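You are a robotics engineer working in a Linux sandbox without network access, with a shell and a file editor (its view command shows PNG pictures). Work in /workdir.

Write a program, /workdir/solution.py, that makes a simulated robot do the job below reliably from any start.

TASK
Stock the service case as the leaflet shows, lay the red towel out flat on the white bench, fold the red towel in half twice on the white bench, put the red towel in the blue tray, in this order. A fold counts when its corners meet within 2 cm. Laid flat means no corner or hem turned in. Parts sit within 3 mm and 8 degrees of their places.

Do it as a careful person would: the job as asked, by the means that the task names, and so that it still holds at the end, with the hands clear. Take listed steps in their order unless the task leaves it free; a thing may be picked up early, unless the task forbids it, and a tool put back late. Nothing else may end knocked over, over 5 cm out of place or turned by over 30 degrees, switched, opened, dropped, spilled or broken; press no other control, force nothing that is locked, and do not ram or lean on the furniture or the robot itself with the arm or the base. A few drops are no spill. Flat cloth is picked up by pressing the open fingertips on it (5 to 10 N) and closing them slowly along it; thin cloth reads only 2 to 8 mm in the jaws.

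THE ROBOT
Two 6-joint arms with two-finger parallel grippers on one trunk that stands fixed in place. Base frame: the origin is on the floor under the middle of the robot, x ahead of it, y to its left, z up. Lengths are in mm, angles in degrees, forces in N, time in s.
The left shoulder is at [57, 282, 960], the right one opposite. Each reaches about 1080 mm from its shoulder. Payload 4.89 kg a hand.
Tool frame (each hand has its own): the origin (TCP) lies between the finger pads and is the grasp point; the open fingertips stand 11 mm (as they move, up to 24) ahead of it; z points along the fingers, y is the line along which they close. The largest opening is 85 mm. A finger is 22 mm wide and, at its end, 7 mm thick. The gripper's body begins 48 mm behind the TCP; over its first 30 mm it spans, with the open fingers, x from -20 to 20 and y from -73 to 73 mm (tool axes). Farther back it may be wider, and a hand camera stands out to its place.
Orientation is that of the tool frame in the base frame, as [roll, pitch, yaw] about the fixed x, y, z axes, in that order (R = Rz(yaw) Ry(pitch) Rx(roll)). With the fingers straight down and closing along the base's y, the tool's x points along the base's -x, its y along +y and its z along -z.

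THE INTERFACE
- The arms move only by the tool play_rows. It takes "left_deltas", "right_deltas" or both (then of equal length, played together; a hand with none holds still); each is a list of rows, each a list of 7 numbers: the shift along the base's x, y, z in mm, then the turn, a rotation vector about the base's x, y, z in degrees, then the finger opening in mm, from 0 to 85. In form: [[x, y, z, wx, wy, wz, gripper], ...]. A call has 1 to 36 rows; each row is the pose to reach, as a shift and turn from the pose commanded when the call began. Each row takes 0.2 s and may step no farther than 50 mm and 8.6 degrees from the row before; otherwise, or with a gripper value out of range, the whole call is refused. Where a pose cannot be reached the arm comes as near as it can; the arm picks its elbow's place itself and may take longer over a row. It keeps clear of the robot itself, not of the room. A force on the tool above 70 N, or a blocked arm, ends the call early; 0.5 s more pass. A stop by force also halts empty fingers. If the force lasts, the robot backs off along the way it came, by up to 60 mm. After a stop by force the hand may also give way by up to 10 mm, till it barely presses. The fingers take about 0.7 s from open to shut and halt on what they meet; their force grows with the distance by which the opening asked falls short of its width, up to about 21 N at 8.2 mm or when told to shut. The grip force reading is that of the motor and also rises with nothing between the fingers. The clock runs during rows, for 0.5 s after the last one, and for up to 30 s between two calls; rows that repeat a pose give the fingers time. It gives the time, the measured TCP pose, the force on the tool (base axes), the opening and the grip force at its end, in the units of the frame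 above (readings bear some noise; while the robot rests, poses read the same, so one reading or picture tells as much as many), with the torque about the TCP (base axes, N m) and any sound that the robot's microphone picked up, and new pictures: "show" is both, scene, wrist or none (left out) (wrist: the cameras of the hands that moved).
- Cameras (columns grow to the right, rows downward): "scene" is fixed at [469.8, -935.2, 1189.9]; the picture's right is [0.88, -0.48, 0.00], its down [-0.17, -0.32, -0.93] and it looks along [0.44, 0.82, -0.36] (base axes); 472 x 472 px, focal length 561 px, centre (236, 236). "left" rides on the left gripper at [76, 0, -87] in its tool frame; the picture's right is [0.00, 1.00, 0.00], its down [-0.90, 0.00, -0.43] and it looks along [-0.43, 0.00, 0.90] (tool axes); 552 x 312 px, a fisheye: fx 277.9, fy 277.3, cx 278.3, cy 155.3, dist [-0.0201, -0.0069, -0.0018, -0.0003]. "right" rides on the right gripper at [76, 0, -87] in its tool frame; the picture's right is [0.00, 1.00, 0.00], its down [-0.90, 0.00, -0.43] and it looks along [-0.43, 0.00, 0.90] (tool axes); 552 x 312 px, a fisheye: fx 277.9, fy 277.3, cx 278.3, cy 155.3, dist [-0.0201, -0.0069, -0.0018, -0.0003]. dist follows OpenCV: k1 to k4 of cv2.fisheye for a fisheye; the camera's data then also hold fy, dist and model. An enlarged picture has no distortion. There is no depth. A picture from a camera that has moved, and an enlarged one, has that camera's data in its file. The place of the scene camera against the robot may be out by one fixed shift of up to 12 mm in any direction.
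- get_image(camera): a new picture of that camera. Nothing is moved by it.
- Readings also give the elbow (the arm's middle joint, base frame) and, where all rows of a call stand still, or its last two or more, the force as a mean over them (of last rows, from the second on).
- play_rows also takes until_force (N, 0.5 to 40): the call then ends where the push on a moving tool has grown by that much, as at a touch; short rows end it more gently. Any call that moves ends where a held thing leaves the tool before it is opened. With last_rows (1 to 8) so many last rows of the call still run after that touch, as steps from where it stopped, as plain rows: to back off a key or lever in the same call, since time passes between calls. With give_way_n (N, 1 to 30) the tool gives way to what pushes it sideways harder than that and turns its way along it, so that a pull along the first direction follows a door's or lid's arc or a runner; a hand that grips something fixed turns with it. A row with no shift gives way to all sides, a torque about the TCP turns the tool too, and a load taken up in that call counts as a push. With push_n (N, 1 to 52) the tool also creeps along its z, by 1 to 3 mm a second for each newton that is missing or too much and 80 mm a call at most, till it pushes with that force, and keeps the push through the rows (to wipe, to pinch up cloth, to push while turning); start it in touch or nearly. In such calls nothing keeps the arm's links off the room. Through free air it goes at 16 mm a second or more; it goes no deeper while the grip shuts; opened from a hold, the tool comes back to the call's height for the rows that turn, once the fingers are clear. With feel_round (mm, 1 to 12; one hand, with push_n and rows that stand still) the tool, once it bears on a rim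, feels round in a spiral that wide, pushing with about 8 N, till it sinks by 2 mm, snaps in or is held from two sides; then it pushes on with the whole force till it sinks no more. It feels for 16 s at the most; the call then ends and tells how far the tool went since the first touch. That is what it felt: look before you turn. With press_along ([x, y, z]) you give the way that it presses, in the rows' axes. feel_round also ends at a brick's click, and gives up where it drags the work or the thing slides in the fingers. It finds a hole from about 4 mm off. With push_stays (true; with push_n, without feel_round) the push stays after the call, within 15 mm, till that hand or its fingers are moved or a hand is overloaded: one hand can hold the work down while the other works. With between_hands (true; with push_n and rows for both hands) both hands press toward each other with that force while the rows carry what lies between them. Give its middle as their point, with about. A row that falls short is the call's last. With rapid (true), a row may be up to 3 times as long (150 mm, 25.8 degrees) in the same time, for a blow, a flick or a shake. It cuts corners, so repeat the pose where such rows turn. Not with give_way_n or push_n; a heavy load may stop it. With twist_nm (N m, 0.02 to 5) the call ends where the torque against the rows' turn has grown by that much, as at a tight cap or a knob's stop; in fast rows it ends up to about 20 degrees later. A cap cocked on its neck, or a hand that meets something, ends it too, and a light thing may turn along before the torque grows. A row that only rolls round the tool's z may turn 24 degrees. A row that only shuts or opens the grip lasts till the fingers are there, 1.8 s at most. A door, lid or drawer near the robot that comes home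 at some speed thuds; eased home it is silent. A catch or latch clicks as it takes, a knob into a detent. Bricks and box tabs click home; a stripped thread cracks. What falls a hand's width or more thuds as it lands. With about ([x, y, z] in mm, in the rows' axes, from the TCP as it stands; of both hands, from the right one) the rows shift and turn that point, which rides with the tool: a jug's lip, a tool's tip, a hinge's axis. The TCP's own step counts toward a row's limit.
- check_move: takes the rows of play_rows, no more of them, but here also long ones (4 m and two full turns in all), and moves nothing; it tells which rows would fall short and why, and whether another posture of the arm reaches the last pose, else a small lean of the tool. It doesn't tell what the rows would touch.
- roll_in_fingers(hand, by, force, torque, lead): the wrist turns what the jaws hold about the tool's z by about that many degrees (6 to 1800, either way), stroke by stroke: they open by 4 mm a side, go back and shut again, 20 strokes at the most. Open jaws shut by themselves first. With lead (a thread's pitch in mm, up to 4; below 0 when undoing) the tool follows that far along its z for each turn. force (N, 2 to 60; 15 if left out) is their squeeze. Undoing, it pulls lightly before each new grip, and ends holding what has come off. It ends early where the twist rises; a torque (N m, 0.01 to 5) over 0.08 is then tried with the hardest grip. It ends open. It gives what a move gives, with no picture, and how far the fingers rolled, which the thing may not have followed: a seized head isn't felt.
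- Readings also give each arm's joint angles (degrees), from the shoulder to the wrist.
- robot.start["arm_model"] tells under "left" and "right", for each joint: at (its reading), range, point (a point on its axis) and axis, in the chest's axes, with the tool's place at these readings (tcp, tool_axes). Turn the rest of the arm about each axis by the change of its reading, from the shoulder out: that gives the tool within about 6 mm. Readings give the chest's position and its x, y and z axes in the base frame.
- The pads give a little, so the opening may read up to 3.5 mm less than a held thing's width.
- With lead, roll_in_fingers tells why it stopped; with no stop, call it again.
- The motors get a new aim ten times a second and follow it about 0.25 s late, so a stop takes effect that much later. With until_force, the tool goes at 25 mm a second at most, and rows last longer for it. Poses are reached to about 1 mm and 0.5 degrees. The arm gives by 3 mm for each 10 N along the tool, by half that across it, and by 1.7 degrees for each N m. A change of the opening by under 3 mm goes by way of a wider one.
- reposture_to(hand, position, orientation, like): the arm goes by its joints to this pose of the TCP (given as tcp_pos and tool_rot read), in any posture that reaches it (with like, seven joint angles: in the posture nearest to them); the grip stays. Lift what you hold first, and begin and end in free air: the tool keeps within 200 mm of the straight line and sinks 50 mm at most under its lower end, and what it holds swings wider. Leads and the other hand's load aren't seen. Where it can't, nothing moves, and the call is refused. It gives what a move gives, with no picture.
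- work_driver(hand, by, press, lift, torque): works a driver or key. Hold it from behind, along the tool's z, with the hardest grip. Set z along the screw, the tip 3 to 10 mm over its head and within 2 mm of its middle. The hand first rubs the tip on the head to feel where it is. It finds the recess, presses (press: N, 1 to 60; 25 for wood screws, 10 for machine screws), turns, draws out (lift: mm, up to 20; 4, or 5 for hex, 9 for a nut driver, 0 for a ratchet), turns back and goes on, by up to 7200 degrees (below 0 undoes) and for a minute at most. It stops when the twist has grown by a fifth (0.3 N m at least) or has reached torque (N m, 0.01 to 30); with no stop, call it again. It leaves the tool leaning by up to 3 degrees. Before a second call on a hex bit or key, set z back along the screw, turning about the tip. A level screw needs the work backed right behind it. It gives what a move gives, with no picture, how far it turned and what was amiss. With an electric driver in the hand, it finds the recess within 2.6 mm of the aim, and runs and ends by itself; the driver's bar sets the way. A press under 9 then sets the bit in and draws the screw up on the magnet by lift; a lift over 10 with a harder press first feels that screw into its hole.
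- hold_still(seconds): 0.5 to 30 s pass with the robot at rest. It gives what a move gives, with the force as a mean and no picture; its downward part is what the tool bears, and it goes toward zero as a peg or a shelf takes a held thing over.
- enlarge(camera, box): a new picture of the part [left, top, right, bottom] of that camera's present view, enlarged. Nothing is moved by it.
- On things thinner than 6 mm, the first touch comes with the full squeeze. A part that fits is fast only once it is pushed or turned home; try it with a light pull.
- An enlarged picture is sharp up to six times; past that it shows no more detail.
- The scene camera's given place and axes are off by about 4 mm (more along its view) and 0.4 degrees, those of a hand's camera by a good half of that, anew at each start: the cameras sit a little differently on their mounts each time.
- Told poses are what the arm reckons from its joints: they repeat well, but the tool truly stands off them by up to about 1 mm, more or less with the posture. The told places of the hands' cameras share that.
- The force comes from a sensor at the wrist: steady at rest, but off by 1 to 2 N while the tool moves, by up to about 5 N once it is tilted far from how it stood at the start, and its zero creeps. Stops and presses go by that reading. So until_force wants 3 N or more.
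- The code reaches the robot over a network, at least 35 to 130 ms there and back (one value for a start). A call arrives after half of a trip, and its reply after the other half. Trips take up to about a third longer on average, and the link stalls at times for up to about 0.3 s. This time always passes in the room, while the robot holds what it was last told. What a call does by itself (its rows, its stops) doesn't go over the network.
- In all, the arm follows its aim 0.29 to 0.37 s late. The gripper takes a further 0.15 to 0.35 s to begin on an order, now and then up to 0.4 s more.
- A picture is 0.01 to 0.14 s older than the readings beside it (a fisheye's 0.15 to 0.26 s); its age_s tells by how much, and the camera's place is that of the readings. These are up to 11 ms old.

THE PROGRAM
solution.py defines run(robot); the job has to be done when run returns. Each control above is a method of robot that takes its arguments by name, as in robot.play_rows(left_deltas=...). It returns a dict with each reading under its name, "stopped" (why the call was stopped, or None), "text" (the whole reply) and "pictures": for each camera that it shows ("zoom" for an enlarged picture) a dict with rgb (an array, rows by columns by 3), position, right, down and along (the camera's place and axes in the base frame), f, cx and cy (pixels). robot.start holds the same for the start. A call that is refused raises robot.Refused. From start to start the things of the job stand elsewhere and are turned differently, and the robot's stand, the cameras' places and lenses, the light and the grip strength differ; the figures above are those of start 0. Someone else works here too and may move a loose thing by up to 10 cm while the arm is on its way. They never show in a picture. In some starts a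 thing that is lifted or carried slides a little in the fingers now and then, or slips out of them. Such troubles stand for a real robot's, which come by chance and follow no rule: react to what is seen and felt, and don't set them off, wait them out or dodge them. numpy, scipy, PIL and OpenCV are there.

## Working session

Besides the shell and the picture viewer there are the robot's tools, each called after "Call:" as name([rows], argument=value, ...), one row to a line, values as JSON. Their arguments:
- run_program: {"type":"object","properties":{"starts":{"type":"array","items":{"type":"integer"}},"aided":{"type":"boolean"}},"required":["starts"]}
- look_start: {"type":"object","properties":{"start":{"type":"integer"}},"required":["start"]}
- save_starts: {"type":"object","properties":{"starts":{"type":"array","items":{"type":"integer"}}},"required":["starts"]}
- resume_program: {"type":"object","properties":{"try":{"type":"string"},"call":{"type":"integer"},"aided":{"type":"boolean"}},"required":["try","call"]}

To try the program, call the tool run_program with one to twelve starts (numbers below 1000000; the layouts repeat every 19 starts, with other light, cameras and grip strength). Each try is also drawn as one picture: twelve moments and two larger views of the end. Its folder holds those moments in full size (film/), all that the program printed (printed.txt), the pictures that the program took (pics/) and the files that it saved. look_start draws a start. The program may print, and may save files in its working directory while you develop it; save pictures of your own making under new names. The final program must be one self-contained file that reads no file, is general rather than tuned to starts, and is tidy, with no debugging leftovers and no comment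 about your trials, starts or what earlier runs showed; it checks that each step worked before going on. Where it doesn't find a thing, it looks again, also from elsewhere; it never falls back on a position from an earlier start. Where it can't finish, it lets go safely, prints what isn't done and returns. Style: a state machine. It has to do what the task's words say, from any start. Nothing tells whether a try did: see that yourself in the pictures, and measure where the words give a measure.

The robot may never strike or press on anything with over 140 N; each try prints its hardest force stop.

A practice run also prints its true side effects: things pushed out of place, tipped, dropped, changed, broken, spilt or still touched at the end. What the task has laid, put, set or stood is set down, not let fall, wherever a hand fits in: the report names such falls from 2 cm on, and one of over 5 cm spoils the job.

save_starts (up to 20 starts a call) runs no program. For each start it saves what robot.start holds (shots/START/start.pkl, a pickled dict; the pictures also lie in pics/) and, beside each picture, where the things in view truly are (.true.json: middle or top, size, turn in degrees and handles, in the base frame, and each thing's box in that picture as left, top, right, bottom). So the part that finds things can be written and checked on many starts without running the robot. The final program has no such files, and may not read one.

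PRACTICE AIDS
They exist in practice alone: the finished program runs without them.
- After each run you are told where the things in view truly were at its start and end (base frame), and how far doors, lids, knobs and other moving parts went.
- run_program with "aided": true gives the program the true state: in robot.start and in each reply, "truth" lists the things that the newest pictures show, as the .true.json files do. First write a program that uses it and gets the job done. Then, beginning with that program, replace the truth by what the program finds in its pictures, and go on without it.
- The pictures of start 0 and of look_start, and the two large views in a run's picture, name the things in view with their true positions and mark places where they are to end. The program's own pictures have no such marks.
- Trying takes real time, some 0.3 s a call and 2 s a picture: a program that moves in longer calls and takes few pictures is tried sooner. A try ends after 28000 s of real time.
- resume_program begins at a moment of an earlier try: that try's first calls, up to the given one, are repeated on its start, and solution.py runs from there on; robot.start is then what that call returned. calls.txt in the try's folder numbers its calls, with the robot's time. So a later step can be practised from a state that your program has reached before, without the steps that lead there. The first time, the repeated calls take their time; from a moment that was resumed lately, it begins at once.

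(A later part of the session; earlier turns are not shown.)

```bash
cd /workdir && cat src/60_stocking.py src/90_job.py
```

```text
# ---------------------------------------------------------------- stocking the case

PICK_PLAY, RELEASE_PLAY = 16.0, 6.0    # how much wider than the part the fingers open
CARRY_HEIGHT = 102.0                   # of a carried part's foot over the bench
ENTRY_HEIGHT = 40.0                    # of its foot over the bench, just above the pegs
# Where a part is tried round its seat: away from the camera, which is the less certain way, and across.
PECKS = sorted(((0.6 + 1.1 * (i + j / 2), 0.95 * j) for i in range(-4, 5) for j in range(-2, 3)),
               key=lambda peck: np.hypot(peck[0] - 0.7, 1.3 * peck[1]))[:21]


def width_across(shape, hold):
    """The width, between the fingers, of a shape that has this pose in the tool frame."""
    return np.ptp(placed(hold, shape.points)[:, 1])


class Stocker:
    """Moves that take a part from the bench to its seat."""

    def __init__(self, rig, scene):
        self.rig, self.scene = rig, scene
        self.hand = "right"
        self.hold = None        # the pose of the part in the tool frame
        self.hold_match = 0.0   # how well that pose fitted the picture when the part was taken
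        self.taken_from = None  # the pose in which the part stood
        self.seat = None        # the pose in the case that the part is taken to

    def merit(self, hand, pose, gap, obstacles):
        """How good a tool pose is for reach and room; below 0 where it will not do."""
        arm = self.rig.arm[hand]
        slack = min(arm.slack(pose), arm.slack(shift(z=CARRY_HEIGHT) @ pose))
        if slack < 4:
            return -np.inf
        room = hand_distance(hand_boxes(gap), placed(inverse(pose), obstacles)).min(initial=8.0)
        roll = abs(wrapped(bearing(-pose[:3, 0]) - arm.azimuth(pose)))
        return room + min(slack, 15) / 10 - roll / 120 - 50 * (room < 1)

    def seats(self, part):
        """The poses in which the part is right in its seat."""
        return [self.scene.case @ shift(*part.seat) @ turn(z=yaw) for yaw in np.arange(0, 360, part.period or 15)]

    def choose_grasp(self, part):
        """Chooses a hand and a hold that suit both the part's place and its seat."""
        round_part = self.scene.obstacles(part.pose[:3, 3], part)
        round_seat = self.scene.obstacles(placed(self.scene.case, part.seat), part)
        best = -np.inf
        for lean, height, hand in itertools.product(range(0, 41, 8), part.grip_heights, HANDS[::-1]):
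            cost = lean / 20 + (height - part.grip_heights[0]) / 15
            if 19 - cost < best + 1:
                continue
            rise = height + PAD_HALF_WIDTH * np.sin(np.radians(lean)) + 8 * np.cos(np.radians(lean))
            for yaw in range(0, int(part.period) or 1, 90 if part.boxy else 15):
                pads = tool_pose((0, 0, rise), yaw, lean)
                width = width_across(part.shape, inverse(pads))
                grasp = pads @ shift(z=8 - fingertip(width))
                stands = [part.pose @ turn(z=turned) for turned in np.arange(0, 360, part.period or 15)]
                picks = [self.merit(hand, pose @ grasp, width + PICK_PLAY, round_part) for pose in stands]
                seats = self.seats(part)
                places = [self.merit(hand, pose @ grasp, width + RELEASE_PLAY, round_seat) for pose in seats]
                if max(picks) + max(places) - cost > best:
                    best = max(picks) + max(places) - cost
                    choice = hand, inverse(grasp), stands[np.argmax(picks)], seats[np.argmax(places)]
                    note = lean, height, max(picks), max(places)
        if best < -60:
            raise Trouble(f"no way to take the {part.name} to its seat")
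        self.hand, self.hold, part.pose, seat = choice
        self.seat = inverse(self.scene.case) @ seat
        log("grasp", part.name, self.hand, *note)

    def sight(self, part):
        """Looks at a standing part from close by. Tells whether it is still where it was."""
        view = self.rig.look_at(self.hand, placed(part.pose, part.shape.points[::7]), 16)
        others = [(shape, pose) for shape, pose in self.scene.things(part) if length((pose - part.pose)[:3, 3]) < 130]
        score, pose = fit_part(part, [shift(z=(self.scene.case - part.pose)[2, 3]) @ part.pose], [view], 6, others)
        log("sight", score, (pose - part.pose)[:2, 3], true_error(part, pose))
        if score > 0.3:
            part.pose = pose if part.period else shift(*(pose - part.pose)[:3, 3]) @ part.pose
        return score > 0.3

    def pick(self, part):
        """Takes a part off the bench. Tells whether it was there to be taken."""
        rig, hand, grasp = self.rig, self.hand, inverse(self.hold)
        width = width_across(part.shape, self.hold)
        rig.park(other_hand(hand))
        above = placed(part.pose, part.shape.points)[:, 2].max() + 36 - (part.pose @ grasp)[2, 3]
        rig.travel({hand: shift(z=above) @ part.pose @ grasp}, CLEAR_HEIGHT, width + PICK_PLAY)
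        if not self.sight(part):
            return False
        rig.go({hand: part.pose @ grasp}, speed=90, rest=1)
        rig.settle(hand, part.pose @ grasp)
        if not self.sight(part):
            return False
        rig.set_grip([hand], 0)
        self.hold[[0, 2], 3] = (inverse(rig.pose(hand)) @ part.pose)[[0, 2], 3]
        self.taken_from, part.pose, self.hold_match = part.pose, None, 0.0
        self.check_held(part)
        self.sight_hold(part)
        rig.go({hand: shift(z=CARRY_HEIGHT) @ rig.pose(hand)}, speed=140)
        self.check_held(part)
        return True

    def holds(self, part):
        rig, hand = self.rig, self.hand
        return rig.grip[hand] == 0 and -4.5 < rig.gap(hand) - width_across(part.shape, self.hold) < 3

    def check_held(self, part):
        if not self.holds(part):
            raise Trouble(f"the {part.name} is not in the fingers")

    def sight_hold(self, part, others=()):
        """Sees how the part sits in the fingers now."""
        tool, shape = self.rig.pose(self.hand), part.shape
        view = self.rig.look_at(self.hand, placed(tool @ self.hold, shape.points[::7]), 14)

        def slipped(pose, x):
            return tool @ shift(*x[:3]) @ turn(y=x[3]) @ inverse(tool) @ pose @ turn(z=x[4])

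        def fitted(pose, spread):
            x = align(lambda x: [(shape, slipped(pose, x), view, view.pose)], spread, (1.5, 1.0, 0.7, 0.5), others)
            return edge_match(shape, slipped(pose, x), np.zeros((1, 3)), [view], 0.5, others)[0], slipped(pose, x)

        twist = 3.0 if part.period and not part.boxy else 0.01
        match, pose = fitted(tool @ self.hold, (0.5, 0.5, 0.2, 0.5, twist))
        log("hold", match, true_error(part, pose), true_hold(part, tool))
        if match < 0.8 * self.hold_match:
            guesses = [shift(z=-drop) @ slipped(tool @ self.hold, (0, 0, 0, tilt, 0))
                       for drop in range(-4, 25) for tilt in (-8, -4, 0, 4, 8)]
            other = fitted(search(shape, guesses, [view], 2.1, 0.7, others)[1], (1, 0.5, 1, 2, twist))
            log("SLID", other[0], true_error(part, other[1]))
            if other[0] > max(match + 0.1, 0.7 * self.hold_match):
                match, pose = other
        self.hold_match = self.hold_match or match
        if match > 0.3:
            self.hold = inverse(tool) @ pose

    def sight_case(self, held=()):
        """Sees exactly where the case is from where the hand is now."""
        scene = self.scene
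        view = self.rig.look(self.hand, (128, 0, 428, 260))
        others = [(part.shape, part.pose) for part in scene.parts if part.seated] + list(held)
        match, pose = fit_container(CASE, [scene.case], [view], 6, others, rise=1.0)
        log("case", match, (pose - scene.case)[:3, 3], pose[2, 3])
        if match < 0.5:
            raise Trouble("the case is not where it was")
        scene.set_case(pose)

    def visit_case(self):
        """Brings a hand over the case and looks at it."""
        case = self.scene.case
        self.hand = "left" if case[1, 3] > 0 else "right"
        self.rig.park(other_hand(self.hand))
        goal = self.rig.raised(self.hand, tool_pose(case[:3, 3] - (45, 0, 0), 0, 10), CLEAR_HEIGHT)
        self.rig.travel({self.hand: goal}, CLEAR_HEIGHT, WIDE_OPEN)
        self.sight_case()

    def over_seat(self, height):
        """The tool pose that has the part's foot over its seat, this high over the bench."""
        return self.scene.case @ shift(z=height - self.seat[2, 3]) @ self.seat @ inverse(self.hold)

    def sight_all(self, part):
        self.check_held(part)
        self.sight_hold(part)
        self.sight_case([(part.shape, self.rig.pose(self.hand) @ self.hold)])

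    def carry(self, part):
        goal = self.over_seat(CARRY_HEIGHT)
        self.rig.travel({self.hand: goal}, goal[2, 3])
        self.sight_all(part)

    def foot_height(self):
        return (inverse(self.scene.case) @ self.rig.pose(self.hand) @ self.hold)[2, 3]

    def lower(self, part, floor):
        """Lowers the part until it touches, slowly where it passes the rim and where it lands."""
        rig, hand = self.rig, self.hand
        heights = [self.foot_height()]
        while heights[-1] > floor - 3:
            careful = -3 < heights[-1] - part.entry < 5 or heights[-1] < floor + 4
            heights.append(heights[-1] - (1.0 if careful else 3.5))
        rig.play({hand: [(shift(z=height - heights[0]) @ rig.pose(hand), 0.0) for height in heights]}, until_force=3.5)
        self.check_held(part)

    def ease_in(self, part):
        """Lowers the part, pressing lightly for as long as that gets it deeper. Tells whether it is down."""
        rig, floor = self.rig, part.seat[2]
        for _ in range(5):
            self.lower(part, floor)
            caught = self.foot_height()
            log("  down", caught - floor)
            if caught < floor + 2.5:
                break
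            rig.play({self.hand: [(rig.pose(self.hand), 0.0)] * 5}, push_n=3)
            log("  push", self.foot_height() - floor)
            if self.foot_height() > caught - 1.5:
                break
        return self.foot_height() < floor + 4

    def insert(self, part):
        """Lowers the held part into its seat, trying a little aside where it catches. Tells whether it is down."""
        rig, hand = self.rig, self.hand
        rig.go({hand: [shift(z=max(ENTRY_HEIGHT - self.foot_height(), 0)) @ rig.pose(hand),
                       self.over_seat(max(self.foot_height(), ENTRY_HEIGHT)), self.over_seat(part.entry + 7)]}, 90, rest=1)
        facing = turn(z=bearing(-rig.pose(hand)[:3, 0]))
        for count, aside in enumerate(PECKS):
            if count % 7 == 0:
                self.sight_all(part)
                log("aim", part.name, true_aim(part, rig.pose(hand) @ self.hold, self.scene.case, facing))
            goal = shift(*placed(facing, (*aside, 0))) @ self.over_seat(part.entry + 4)
            rig.go({hand: goal}, speed=40, rest=1)
            log("peck", np.array(aside), placed(inverse(facing), (rig.pose(hand) - self.over_seat(0))[:3, 3])[:2])
            if self.ease_in(part):
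                log("  in", placed(inverse(facing), (rig.pose(hand) - self.over_seat(0))[:3, 3])[:2])
                return True
            rig.go({hand: shift(z=part.entry + 5 - self.foot_height()) @ rig.pose(hand)}, speed=40)
        return False

    def release(self, part):
        """Opens the fingers, dips them so that no rim of the part hangs on a pad, and lifts them clear."""
        rig, hand, gap = self.rig, self.hand, width_across(part.shape, self.hold) + RELEASE_PLAY
        tool = rig.pose(hand)
        part.pose = tool @ self.hold
        obstacles = placed(inverse(tool), self.scene.obstacles(part.pose[:3, 3], part))
        dip = np.clip(hand_distance(hand_boxes(gap), obstacles).min(initial=6.0) - 2, 0, 4)
        rig.set_grip([hand], gap)
        rig.go({hand: shift(z=-dip) @ tool}, speed=10)
        rig.go({hand: shift(z=CARRY_HEIGHT - 10) @ tool}, speed=110, rest=1)

    def put_back(self, part):
        """Stands the part, if it is still in the fingers, where it was taken from."""
        if not self.holds(part):
            return
        goal = shift(z=12) @ self.taken_from @ inverse(self.hold)
        self.rig.travel({self.hand: goal}, goal[2, 3] + CARRY_HEIGHT - 12, speed=120)
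        self.lower(part, self.foot_height() - 12)
        self.release(part)

    def is_seated(self, part):
        """Looks whether the part stands upright in its seat."""
        self.rig.set_grip([self.hand], WIDE_OPEN)
        self.sight_case([(part.shape, part.pose)])
        seat = self.scene.case @ self.seat
        view = self.rig.look_at(self.hand, placed(seat, part.shape.points[::7]), 16)
        others = [(CASE, self.scene.case)] + [(p.shape, p.pose) for p in self.scene.parts if p.seated]
        score, pose = fit_part(part, [seat], [view], 4, others)
        error = inverse(seat) @ pose
        log("seated", part.name, score, error[:2, 3], bearing(error[:3, 0]), true_error(part, seat))
        part.pose = pose
        return score > 0.25 and length(error[:2, 3]) < 2.8 and (not part.period or abs(bearing(error[:3, 0])) < 6)


# ---------------------------------------------------------------- the state machine

STEPS = ("stocking the service case", "laying the towel out flat", "the first fold", "the second fold",
         "putting the towel in the tray", "sliding the tray back to its place")
STOCKED, FLAT, FOLDED_ONCE, FOLDED_TWICE, IN_TRAY, TIDY = range(1, len(STEPS) + 1)


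class Job:
    """Each state is a method that does one step, checks it and returns the next state."""

    def __init__(self, robot):
        self.troubles = (Trouble, robot.Refused)
        self.rig = Rig(robot)
        self.scene = Scene(self.rig)
        self.stocker, self.spreader, self.folder, self.tray = (
            skill(self.rig, self.scene) for skill in (Stocker, Spreader, Folder, TrayMover))
        self.progress = 0      # how many of the steps are done
        self.part = None       # the part that is being stocked
        self.outline = None    # of the towel, as last seen
        self.sides = None      # that the flat or folded towel should have by now
        self.smoothings = 0    # since the towel was last shaken out
        # For each state: how often it may be entered, and the state that follows when it meets trouble.
        self.rules = {
            self.survey: (16, self.survey),
            self.take_part: (28, self.put_part_back),
            self.seat_part: (20, self.put_part_back),
            self.put_part_back: (12, self.survey),
            self.make_room: (10, self.make_room),
            self.spread_towel: (24, self.regain_towel),
            self.take_far_corner: (40, self.regain_towel),
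            self.take_next_corner: (20, self.regain_towel),
            self.open_towel: (12, self.regain_towel),
            self.regain_towel: (16, self.set_towel_down),
            self.smooth_towel: (12, self.set_towel_down),
            self.turn_towel: (12, self.set_towel_down),
            self.check_towel: (26, self.make_room),
            self.fold_once: (6, self.set_towel_down),
            self.fold_again: (6, self.set_towel_down),
            self.fetch_tray: (8, self.fetch_tray),
            self.fill_tray: (4, self.set_towel_down),
            self.set_towel_down: (12, self.set_towel_down),
            self.give_up: (2, self.give_up),
            self.return_tray: (4, self.return_tray),
            self.withdraw: (2, self.withdraw),
        }

    def run(self, state):
        visits = Counter()
        endings = {self.give_up: self.return_tray, self.return_tray: self.withdraw, self.withdraw: None}
        while state:
            visits[state] += 1
            limit, after_trouble = self.rules[state]
            note_state(self, state)
            try:
                state = state() if visits[state] <= limit else endings.get(state, self.give_up)
            except self.troubles as trouble:
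                print(f"{state.__name__}: {trouble}"); log("TROUBLE", trouble); snap("trouble")
                state = after_trouble
        print("The job is done." if self.progress == TIDY else "Not done: " + "; ".join(STEPS[self.progress:]))

    def survey(self):
        scene = self.scene
        views = scene.sweep()
        if scene.bench is None:
            scene.measure_bench(views)
        missing = scene.identify(views)
        if missing:
            raise Trouble("not found: " + ", ".join(missing))
        self.stocker.visit_case()
        return self.take_part

    def take_part(self):
        self.part = next((part for part in self.scene.parts if not part.seated), None)
        if self.part is None:
            self.progress = STOCKED
            return self.make_room
        self.stocker.choose_grasp(self.part)
        return self.seat_part if self.stocker.pick(self.part) else self.survey

    def seat_part(self):
        stocker, part = self.stocker, self.part
        stocker.carry(part)
        if not stocker.insert(part):
            raise Trouble(f"the {part.name} does not go into its seat")
        stocker.release(part)
        part.seated = stocker.is_seated(part)
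        return self.take_part if part.seated else self.survey

    def put_part_back(self):
        self.stocker.put_back(self.part)
        return self.survey

    def make_room(self):
        scene = self.scene
        scene.lane = max(placed(scene.case, CASE.points)[:, 1].max() + 205, 30)
        self.tray.sight()
        rim = placed(scene.tray, TRAY.points)
        if ((rim[:, 0] < scene.edge + 395) & (np.abs(rim[:, 1] - scene.lane) < 215)).any():
            y = max(scene.tray[1, 3], min(scene.case[1, 3] + 495, scene.bench[1, 3] + BENCH_HALF[1] - 130))
            self.tray.slide_to(shift(scene.edge + 500, y, scene.bench[2, 3]) @ turn(z=90))
        return self.spread_towel

    def spread_towel(self):
        self.outline = self.spreader.look()
        snap("look")
        if self.smoothings < 4 and self.outline.offers_near_hem():
            return self.smooth_towel
        self.spreader.take_any_tip(self.outline)
        self.smoothings = 0
        return self.take_far_corner

    def take_far_corner(self):
        spreader = self.spreader
        if len(spreader.holds) == 2:
            spreader.let_older_go()
        for least_quality in (0.4, 0, 0):
            direction, outline = spreader.draw_out(), spreader.look()
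            if spreader.take_corner(outline, [tip for tip in outline.tips() if tip.quality > least_quality], direction):
                spreader.stretch(DIAGONAL_HOLD)
                return self.take_next_corner if spreader.holds_diagonal() else self.take_far_corner
        return self.set_towel_down

    def take_next_corner(self):
        spreader = self.spreader
        spreader.lay_doubled()
        spreader.let_older_go()
        outline = spreader.look()
        if not spreader.take_corner(outline, outline.upper_corners(), 0):
            return self.take_far_corner
        spreader.stretch(HEM_HOLD)
        return self.open_towel if spreader.holds_hem() else self.take_far_corner

    def open_towel(self):
        self.spreader.lay_open()
        return self.spread_towel

    def regain_towel(self):
        self.spreader.open_empty_hands()
        return self.take_far_corner if self.spreader.holds else self.spread_towel

    def smooth_towel(self):
        self.smoothings += 1
        self.folder.lay_afresh(self.outline)
        self.progress, self.sides = FLAT, TOWEL_SIDES
        return self.check_towel

    def turn_towel(self):
        """A quarter turn, so that a corner which hanging did not open comes between the fingers, and the other way round."""
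        self.folder.side_hem_to_edge(self.outline, -1 if self.outline.bluntness().argmax() % 2 else 1, -10)
        return self.spread_towel

    def check_towel(self):
        progress, self.progress = self.progress, STOCKED
        self.outline = self.folder.look()
        snap("flat" if progress == FLAT else "folded")
        flaw = self.outline.flaw(self.sides, progress > FLAT)
        if flaw and progress == FLAT and self.outline.offers_near_hem():
            return self.turn_towel
        if flaw:
            raise Trouble(f"{STEPS[progress - 1]} went wrong: {flaw}")
        self.progress = progress
        return {FLAT: self.fold_once, FOLDED_ONCE: self.fold_again, FOLDED_TWICE: self.fetch_tray}[progress]

    def fold_once(self):
        self.folder.fold_first(self.outline)
        self.progress, self.sides = FOLDED_ONCE, (self.outline.width, self.outline.length / 2)
        return self.check_towel

    def fold_again(self):
        self.folder.fold_second(self.outline)
        self.progress, self.sides = FOLDED_TWICE, (self.outline.length, self.outline.width / 2)
        return self.check_towel

    def fetch_tray(self):
        scene = self.scene
        self.tray.sight()
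        self.tray.slide_to(shift(self.outline.points[:, 0].max() + 115, scene.lane, scene.bench[2, 3]) @ turn(z=90))
        return self.fill_tray

    def fill_tray(self):
        self.folder.put_in_tray(self.folder.look())
        snap("in tray")
        if not self.tray.holds_towel():
            raise Trouble("the towel does not lie within the tray")
        self.progress = IN_TRAY
        return self.return_tray

    def set_towel_down(self):
        self.folder.set_down()
        return self.check_towel if self.progress >= FLAT else self.spread_towel

    def give_up(self):
        if self.part:
            self.stocker.put_back(self.part)
        self.folder.set_down()
        return self.return_tray

    def return_tray(self):
        if self.tray.home is not None:
            self.tray.sight()
            self.tray.slide_to(self.tray.home)
        if self.progress == IN_TRAY:
            self.progress = TIDY
        snap("end")
        return self.withdraw

    def withdraw(self):
        self.rig.set_grip(HANDS, 40.0)
        for hand in HANDS:
            self.rig.park(hand)


def run(robot):
    job = Job(robot)
    job.run(job.survey)
```

```bash
cd /workdir && cat src/70_outline.py src/80_towel.py src/82_spreading.py
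```

```text
# ---------------------------------------------------------------- seeing the towel

TOWEL_SIDES = np.array([297.0, 350.0])
TURNED_IN = 12.0    # a corner or a hem that falls short by more than this


@dataclass
class Tip:
    """A place where the towel's outline juts out."""
    point: np.ndarray
    inward: float    # bearing from there into the cloth
    angle: float     # between its two hems
    blunt: float     # how much is missing to a sharp point
    quality: float   # 1 for a true corner that lies flat, toward 0 for anything else
    runs: dict       # how far its left (1) and right (-1) hem run straight


class Outline:
    """The patch that the towel covers on the bench, from what two cameras show of it."""

    def __init__(self, plan, covers, shade):
        self.plan, self.shade = plan, shade
        covers = [cv2.morphologyEx(np.uint8(cover), cv2.MORPH_CLOSE, disc(3)) for cover in covers]
        both, either = np.min(covers, 0), np.max(covers, 0)
        points = max(plan.patches(both, 0), key=lambda patch: cv2.contourArea(np.float32(patch)))[::-1]
        points = ndimage.gaussian_filter1d(points, 1.2, axis=0, mode="wrap")
        way = np.r_[0, np.cumsum(length(np.diff(points, axis=0)))]
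        self.points = np.stack([np.interp(np.arange(way[-1]), way, column) for column in points.T], 1)
        self.area = cv2.contourArea(np.float32(self.points))
        self.middle = self.points.mean(0)
        self.depth = cv2.distanceTransform(either, cv2.DIST_L2, 3) * plan.cell
        self.parallax = self.read(self.depth, self.points)
        self.yaw = wrapped(cv2.minAreaRect(np.float32(self.points))[2], 90)
        # Counterclockwise: near right, far right, far left, near left.
        self.corner_indices = [int((self.points @ heading(self.yaw + a)).argmax()) for a in (-135, -45, 45, 135)]
        self.corners = self.points[self.corner_indices]
        self.sides = length(np.roll(self.corners, -1, 0) - self.corners)
        self.length, self.width = self.sides.reshape(2, 2).mean(0)    # away from the robot, and across

    def read(self, sheet, points):
        return ndimage.map_coordinates(sheet.T, np.moveaxis(self.plan.to_cells(points), -1, 0), order=1)

    def tip(self, index, span=(8, 38)):
        """Judges the outline round one of its points by the straight lines that run toward it."""
        middles, directions, runs, crooked = [], [], {}, 0.0
        for sense in (1, -1):
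            run = self.points.take(index + sense * np.arange(*span), 0, mode="wrap")
            _, spread, axes = np.linalg.svd(run - run.mean(0), full_matrices=False)
            middles.append(run.mean(0))
            directions.append(axes[0] * np.sign(axes[0] @ (run[-1] - run[0])))
            crooked += spread[1] / np.sqrt(len(run))
            onward = self.points.take(index + sense * np.arange(span[1], 100), 0, mode="wrap")
            runs[-sense] = span[1] + np.cumprod(np.abs((onward - middles[-1]) @ axes[1]) < 5).sum()
        angle = (bearing(directions[1]) - bearing(directions[0])) % 360
        along = np.linalg.lstsq(np.stack([directions[0], -directions[1]], 1), middles[1] - middles[0], rcond=None)[0]
        blunt = length(self.points - (middles[0] + along[0] * directions[0])).min()
        lifted = self.parallax.take(index + np.arange(-20, 21), mode="wrap").mean()
        faults = np.array([(angle - 90) / 18, blunt / 5, crooked / 2, lifted / 7])
        return Tip(self.points[index], bearing(directions[0]) + angle / 2, angle, blunt, 1 / (1 + faults @ faults), runs)

    def tips(self):
        ahead, behind = (np.roll(self.points, -step, 0) - self.points for step in (18, -18))
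        angle = np.degrees(np.arctan2(behind[:, 1], behind[:, 0]) - np.arctan2(ahead[:, 1], ahead[:, 0])) % 360
        sharpest = (angle == ndimage.minimum_filter1d(angle, 51, mode="wrap")) & (angle < 145)
        return [self.tip(index) for index in np.flatnonzero(sharpest)]

    def fine_lines(self, line, angle, offsets):
        """How much darker than the cloth on either side a line is, when moved by each offset along the angle."""
        before, on, after = (self.read(self.shade, line[:, None] + np.outer(offsets + aside, heading(angle)))
                             for aside in (-3, 0, 3))
        return np.median(before + after - 2 * on, 0) / on.mean()

    def overlap(self, tip):
        """How clearly a hem of this corner is seen to run on, as a fine line, over another layer."""
        clearest = 0.0
        for hem, slant in itertools.product((1, -1), np.arange(-7, 7.1, 0.7)):
            angle = tip.inward + hem * tip.angle / 2 + slant
            line = tip.point + np.outer(np.arange(20, 210, 2), heading(angle))
            line = line[self.read(self.depth, line) > 14][:24]
            if len(line) == 24:
                clearest = max(clearest, np.abs(self.fine_lines(line, angle + 90, np.arange(-5, 6))).max())
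        return clearest

    def upper_corners(self):
        """The flat corners that belong to the upper layer of the doubled towel."""
        corners = [tip for tip in self.tips() if tip.quality > 0.35 and abs(wrapped(tip.inward - 180)) < 50]
        overlaps = [self.overlap(tip) for tip in corners]
        log("overlaps", np.array(overlaps) * 100)
        if max(overlaps, default=0) > 0.035:
            return [corners[np.argmax(overlaps)]]
        return [tip for tip in corners if min(tip.runs.values()) > 90]

    def hem(self, side):
        """The outline from one corner to the next."""
        first, last = self.corner_indices[side], self.corner_indices[(side + 1) % 4]
        return self.points.take(np.arange(first, first + (last - first) % len(self.points) + 1), 0, mode="wrap")

    def dent(self, side):
        """How far a hem falls short of the straight line between its corners."""
        hem = self.hem(side)
        return ((hem - hem[0]) @ heading(bearing(hem[-1] - hem[0]) + 90)).max()

    def bluntness(self):
        """How much of each corner is missing."""
        return np.array([self.tip(index, (38, 120)).blunt for index in self.corner_indices])

    def is_staggered(self):
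        """Whether the hem of the top layer is seen well short of a near corner."""
        for corner, hem, slant in itertools.product((0, 3), (1, -1), range(-4, 5)):
            angle = bearing(self.corners[(corner + hem) % 4] - self.corners[corner]) + slant
            line = self.corners[corner] + np.outer(np.arange(20, 80, 2), heading(angle))
            offsets = np.arange(10, 45)
            darkness = self.fine_lines(line, angle + 90 * hem, offsets)
            if darkness.max() > 0.06 and offsets[darkness.argmax()] + 50 * np.radians(slant) * hem > 14:
                return True
        return False

    def offers_near_hem(self):
        """Whether the towel lies mostly open with one whole hem toward the robot."""
        log("near hem", self.area / 1000, self.sides[3], self.bluntness(), self.dent(3))
        return (self.area > 0.85 * TOWEL_SIDES.prod() and np.abs(TOWEL_SIDES - 10 - self.sides[3]).min() < 20
                and self.bluntness()[[0, 3]].max() < 25 and self.dent(3) < 12)

    def flaw(self, sides, folded):
        """What keeps the towel from being a neat rectangle with these sides; None if nothing does."""
        opposite = self.sides.reshape(2, 2)
        excess = opposite - np.sort(sides)[np.argsort(opposite.mean(0))]
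        diagonals = length(self.corners[:2] - self.corners[2:])
        log("outline", self.area / 1000, self.sides, self.bluntness(), np.array([self.dent(side) for side in range(4)]), np.ptp(diagonals), excess.mean(0), self.corners.ravel())
        if excess.min() < -24 or excess.mean(0).max() > 9 or np.ptp(diagonals) > 30:
            return "it has not the size and shape that it should have"
        if self.bluntness().max() > (16 if folded else TURNED_IN):
            return "a corner is turned in"
        if max(self.dent(side) for side in range(4)) > TURNED_IN:
            return "a hem is turned in"
        if folded and self.is_staggered():
            return "its corners do not meet"
        return None


# ---------------------------------------------------------------- handling the towel

class TowelHands:
    """Moves that spreading and folding have in common."""

    def __init__(self, rig, scene):
        self.rig, self.scene = rig, scene
        self.holds = scene.towel_holds

    @property
    def edge(self):
        return self.scene.edge

    @property
    def level(self):
        return self.scene.bench[2, 3]

    def look(self):
        """Looks at the towel with the free hands raised. Returns its outline."""
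        rig, hands = self.rig, [hand for hand in HANDS if hand not in self.holds]
        for _ in range(4):
            middle = np.array([self.edge + 185, self.scene.towel[1], self.level + 2])
            rig.travel({hand: tool_pose((self.edge + 5, SIDE[hand] * max(SIDE[hand] * middle[1] + 190, -30),
                                         self.level + 450), 0, 12) for hand in hands}, self.level + 150, 8.0)
            plan = Plan(middle, np.array([250, 300]), middle[2], 1.0)
            covers = []
            for hand in hands:
                view = rig.look_at(hand, middle + grid(1, 1) * (215, 265, 0), 0)
                red, shown = plan.lay(view, view.mask("red"))
                covers.append(np.where(shown, red, np.nan))
            covers = np.nan_to_num(np.where(np.isnan(covers), covers[::-1], covers)) > 0.5
            if not plan.patches(np.uint8(covers.all(0)), 6000):
                if self.holds or not self.scene.find_towel(self.scene.sweep()):
                    break
                continue
            outline = Outline(plan, covers, plan.lay(view, view.rgb[..., 0])[0])
            self.scene.towel = outline.middle
            if self.holds or np.abs(outline.points[:, 1] - middle[1]).max() < 270:
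                return outline
        raise Trouble("the towel is not where it was")

    def pressing_pose(self, hand, point, yaw, gap, height=2.0, tilt=np.eye(4)):
        """The tool pose with both fingertips just over the bench round a point; None if out of reach."""
        pose = self.rig.arm[hand].reaching(shift(*point, self.level) @ tilt @ tool_pose((0, 0, 0), yaw), gap, True)
        if pose is None:
            return None
        tips = [(x, y, fingertip(gap)) for x in (-PAD_HALF_WIDTH, PAD_HALF_WIDTH) for y in (-gap / 2 - 7, gap / 2 + 7)]
        return shift(z=self.level + height - placed(pose, tips)[:, 2].min()) @ pose

    def come_down(self, poses, gap):
        for hand in set(HANDS) - set(poses) - set(self.holds):
            self.rig.park(hand)
        self.rig.travel({hand: shift(z=32) @ pose for hand, pose in poses.items()}, self.level + 130, gap)
        self.rig.move(poses, speed=25, until_force=8)

    def slide(self, spots, yaw, pivot, goal, angle=0.0, gap=WIDE_OPEN):
        """Presses on the cloth at spots and slides it so that the pivot comes to the goal, turned by the angle."""
        steps = int((length(goal - pivot) + 2.5 * abs(angle)) / 7) + 5
        tracks = {hand: [] for hand in spots}
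        for share, (hand, spot) in itertools.product(np.linspace(0, 1, steps), spots.items()):
            point = pivot + share * (goal - pivot) + turn(z=share * angle)[:2, :2] @ (spot - pivot)
            facing = yaw + share * angle
            # The nearer hand leans back, out of the other arm's way.
            lean = np.clip(pivot[0] + share * (goal - pivot)[0] - point[0], 0, abs(angle)) / 4
            tilt = turn(*(-lean * heading(facing + 90)))
            tracks[hand].append((self.pressing_pose(hand, point, facing, gap, 5.0, tilt), gap))
            if tracks[hand][-1][0] is None:
                raise Trouble("the towel is out of reach")
        self.come_down({hand: track[0][0] for hand, track in tracks.items()}, gap)
        for first in range(0, steps, 28):
            self.rig.play({hand: [(shift(z=self.rig.pose(hand)[2, 3] - track[first][0][2, 3]) @ pose, gap)
                                  for pose, _ in track[:1] * 6 * (first == 0) + (track + track[-1:])[first:first + 29]]
                           for hand, track in tracks.items()}, push_n=4)
        self.rig.go({hand: shift(z=40) @ self.rig.pose(hand) for hand in spots}, speed=100)

    def check_held(self):
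        if any(self.rig.gap(hand) < 0.5 for hand in self.holds):
            raise Trouble("the towel is not in the fingers")

    def tool_poses(self, way):
        """Each hand's tool poses for stations of the held hem: x, y, height over the bench, pitch, yaw."""
        goals = {hand: [self.rig.arm[hand].reaching(shift(x, y, self.level + z) @ turn(z=yaw) @ turn(y=pitch) @ hold)
                        for x, y, z, pitch, yaw in way] for hand, hold in self.holds.items()}
        if any(pose is None for poses in goals.values() for pose in poses):
            raise Trouble("the towel cannot be taken that far")
        return goals

    def carry(self, way, speed=90.0, rest=0):
        self.rig.go(self.tool_poses(way), speed, rest=rest)
        self.check_held()

    def let_go(self, hands):
        self.rig.set_grip(hands, 30.0, steps=2)
        self.rig.go({hand: shift(z=50) @ self.rig.pose(hand) for hand in hands}, speed=80)
        for hand in hands:
            del self.holds[hand]

    def open_empty_hands(self):
        empty = [hand for hand in self.holds if self.rig.grip[hand] > 0 or self.rig.gap(hand) < 0.5]
        if empty:
            self.let_go(empty)

    def set_down(self):
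        """Lowers whatever the hands hold of the towel onto the free part of the bench and lets go."""
        self.open_empty_hands()
        if not self.holds:
            return
        tips = {hand: self.rig.pose(hand) @ shift(z=fingertip(0)) for hand in self.holds}
        middle = np.mean([pose[:3, 3] for pose in tips.values()], 0)
        for hand, pose in tips.items():
            self.holds[hand] = tool_pose((*(pose[:2, 3] - middle[:2]), 0), bearing(-pose[:3, 0]))
        self.scene.towel = np.array([self.edge + 170, self.scene.lane + 30])
        self.carry([(*middle[:2], 300, 0, 0), (*self.scene.towel, 400, 0, 0), (*self.scene.towel, 40, 0, 0)])
        self.let_go(list(self.holds))


# ---------------------------------------------------------------- spreading the towel

PINCH_GAP = 40.0
PINCH_ALONG, PINCH_ASIDE = 25.0, 10.5    # from a corner to the middle of its pinch: along one hem, and in from it
STRETCH_HEIGHT = 350.0
DIAGONAL_HOLD, HEM_HOLD = 100.0, 155.0    # bearing from the left hand's corner into the cloth; mirrored for the right


class Spreader(TowelHands):
    """Moves that lay the towel out flat. They take it by pinching up its corners, one hand after the other."""

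    def __init__(self, rig, scene):
        super().__init__(rig, scene)
        self.span = None    # between the fingertips when the towel is just taut
        self.drop = None    # how far the towel hangs down from the hand that took it last
        self.twists = {}    # each hand's yaw, counted from the bearing of its corner into the cloth
        self.tip_ranks = itertools.cycle((0, 1, 0, 2))
        self.trailing_holds = itertools.cycle((100, 105, 150, 65))

    def plan_pinch(self, hand, tip, hem):
        """How to pinch a corner along its left (1) or right (-1) hem, the way that cloth folds best.

        Returns the hand, its pose, its twist and the direction from the outer finger to the inner one; else None.
        """
        along = tip.inward + hem * np.clip(tip.angle, 40, 100) / 2
        middle = tip.point + PINCH_ALONG * heading(along) + PINCH_ASIDE * heading(along - 90 * hem)
        for sense in (SIDE[hand], -SIDE[hand]):
            pose = self.pressing_pose(hand, middle, along + 90 * sense, PINCH_GAP, tilt=turn(*-heading(along + 90)))
            if pose is not None and middle[0] > self.edge + 10 and self.scene.room(pose, PINCH_GAP) > 3 and all(
                    self.rig.arms_apart({hand: pose, other: self.rig.pose(other)}) for other in self.holds):
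                return hand, pose, 45 * hem + 90 * sense, heading(along)
        return None

    def plan_pinches(self, hands, tips):
        """The best pinch for each tip that can be reached: where it can, along the hem that lies free farther."""
        pinches = []
        for tip in tips:
            ways = sorted(itertools.product(hands, (1, -1)), key=lambda way: (
                -SIDE[way[0]] * (tip.point[1] + 100), -tip.runs[way[1]] - 8 * way[1] * SIDE[way[0]]))
            pinches += itertools.islice(filter(None, (self.plan_pinch(hand, tip, hem) for hand, hem in ways)), 1)
        return pinches

    def pinch(self, hand, pose, twist, along):
        """Presses on the cloth and closes the outer finger toward the inner one."""
        rig = self.rig
        self.come_down({hand: pose}, PINCH_GAP)
        gaps = [PINCH_GAP] * 3 + [*np.linspace(PINCH_GAP, 0, 10), 0, 0]
        self.holds[hand], self.twists[hand] = tool_pose((0, 0, 0)), twist
        rig.play({hand: [(shift(*(along * (PINCH_GAP - gap) / 2)) @ rig.pose(hand), gap) for gap in gaps]}, push_n=6)
        rig.go({hand: shift(z=8) @ rig.pose(hand)}, speed=40)
        log("twist", hand, twist); snap("pinched")
        if rig.gap(hand) < 1.7:
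            self.let_go([hand])
            raise Trouble("the pinch caught too little cloth")

    def take_any_tip(self, outline):
        """Pinches a tip of the lying towel, not always the same one."""
        pinches = self.plan_pinches(HANDS, sorted(outline.tips(), key=lambda tip: -tip.quality))
        if not pinches:
            raise Trouble("the towel shows no tip to take")
        self.drop = length(TOWEL_SIDES) - 85
        self.pinch(*pinches[next(self.tip_ranks) % len(pinches)])

    def take_corner(self, outline, tips, direction):
        """Pinches, with the free hand, the tip that best juts out in this direction. Tells whether there was one."""
        outward = heading(direction)
        tips = [tip for tip in tips if tip.point @ outward > (outline.points @ outward).max() - 60]
        log("free", [(np.int_(t.point), int(t.inward), round(float(t.quality), 2), [int(r) for r in t.runs.values()]) for t in outline.tips() if t.point @ outward > (outline.points @ outward).max() - 60], len(tips))
        tips.sort(key=lambda tip: -tip.point @ outward - 80 * tip.quality)
        pinches = self.plan_pinches([other_hand(*self.holds)], tips)
        if pinches:
            self.pinch(*pinches[0])
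            self.drop = length(TOWEL_SIDES) - 42
        else:
            held = self.rig.pose(*self.holds)[:3, 3]
            self.drop = np.clip(length(outline.points - held[:2]).max() + 0.7 * (held[2] - self.level), 260, 420)
        return bool(pinches)

    def let_older_go(self):
        self.let_go(list(self.holds)[:1])

    def set_holds(self, inward, span=0.0):
        """Sets how the held corners are turned and how far apart they are."""
        for hand in self.holds:
            yaw = np.clip(wrapped(self.twists[hand] - SIDE[hand] * inward), -120, 120)
            self.holds[hand] = tool_pose((0, SIDE[hand] * span / 2, 0), yaw)

    def draw_out(self):
        """Lets the towel hang from one hand and trails its lowest corner onto the bench. Returns where that points."""
        (hand,) = self.holds
        rig, side, lane = self.rig, SIDE[hand], self.scene.lane
        first = min(lane + 90 - side * 190, 290)
        way = [(self.edge + 120 + np.clip((y - lane) / 5, -55, 15), y, z, 0, 0) for y, z in (
            (first, 455), (first, self.drop + 15), (first + side * 290, self.drop - 95),
            (first + side * (self.drop + 45), 150))]
        self.set_holds(next(self.trailing_holds))
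        rig.park(other_hand(hand))
        rig.go({hand: rig.raised(hand, rig.pose(hand), self.level + 340)}, speed=150)
        self.carry(way[:1], speed=130, rest=2)
        snap("hang")
        self.carry(way[1:], speed=100)
        self.scene.towel = np.array([self.edge + 120, first + side * 280])
        return -90 * side

    def stretch(self, inward):
        """Lifts the towel and moves the hands apart until it begins to pull."""
        def pull_at(span):
            self.set_holds(inward, span)
            self.carry([(self.edge + 110, self.scene.lane, STRETCH_HEIGHT, 0, 0)], speed=120, rest=2)
            return (rig.force("right") - rig.force("left"))[1] / 2

        rig = self.rig
        left, right = (placed(rig.pose(hand), fingertip(0) * UP) for hand in HANDS)
        span = max(length(left - right) - 40, 160)
        rig.go({hand: rig.raised(hand, rig.pose(hand), self.level + 170) for hand in HANDS}, speed=120)
        slack_pull = pull_at(span)
        while span < length(TOWEL_SIDES) - 75:
            span += 10
            pull = pull_at(span) - slack_pull
            log("pull", span, pull)
            if pull > 1.0:
                break
        snap("stretched")
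        self.span = span - 5

    def holds_diagonal(self):
        return self.span > length(TOWEL_SIDES) - 102

    def holds_hem(self):
        return TOWEL_SIDES.min() - 125 < self.span < TOWEL_SIDES.max() - 35

    def lay_doubled(self):
        """Lays the towel down as it hangs from its diagonal, its free corners pointing away."""
        self.set_holds(DIAGONAL_HOLD, self.span)
        way = (340, 260), (340, 205), (130, 105), (45, 15), (40, 4)
        self.carry([(self.edge + x, self.scene.lane, z, 0, 0) for x, z in way], speed=90)
        self.scene.towel = np.array([self.edge + 170, self.scene.lane])

    def lay_open(self):
        """Draws the hanging towel up over the bench's edge, which smooths it, and lays the held hem down."""
        depth = TOWEL_SIDES[int(self.span + 90 < TOWEL_SIDES.mean())]
        end, lane = self.edge + TOWEL_SIDES.max() - 10, self.scene.lane
        for inward in (HEM_HOLD, HEM_HOLD + 20):
            self.set_holds(inward, self.span)
            if all(self.scene.room(poses[0], PINCH_GAP) > 12 for poses in self.tool_poses([(end, lane, 0, 0, 0)]).values()):
                break
        self.carry([(self.edge - 40, lane, STRETCH_HEIGHT, 0, 0)], speed=100, rest=2)
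        self.carry([(self.edge - 30, lane, depth - 130, 0, 0)], speed=100, rest=2)
        self.carry([(self.edge + 150, lane, 0.34 * depth, 0, 0), (end - 20, lane, 22, 0, 0), (end, lane, 12, 0, 0)], speed=80)
        self.let_go(HANDS)
```

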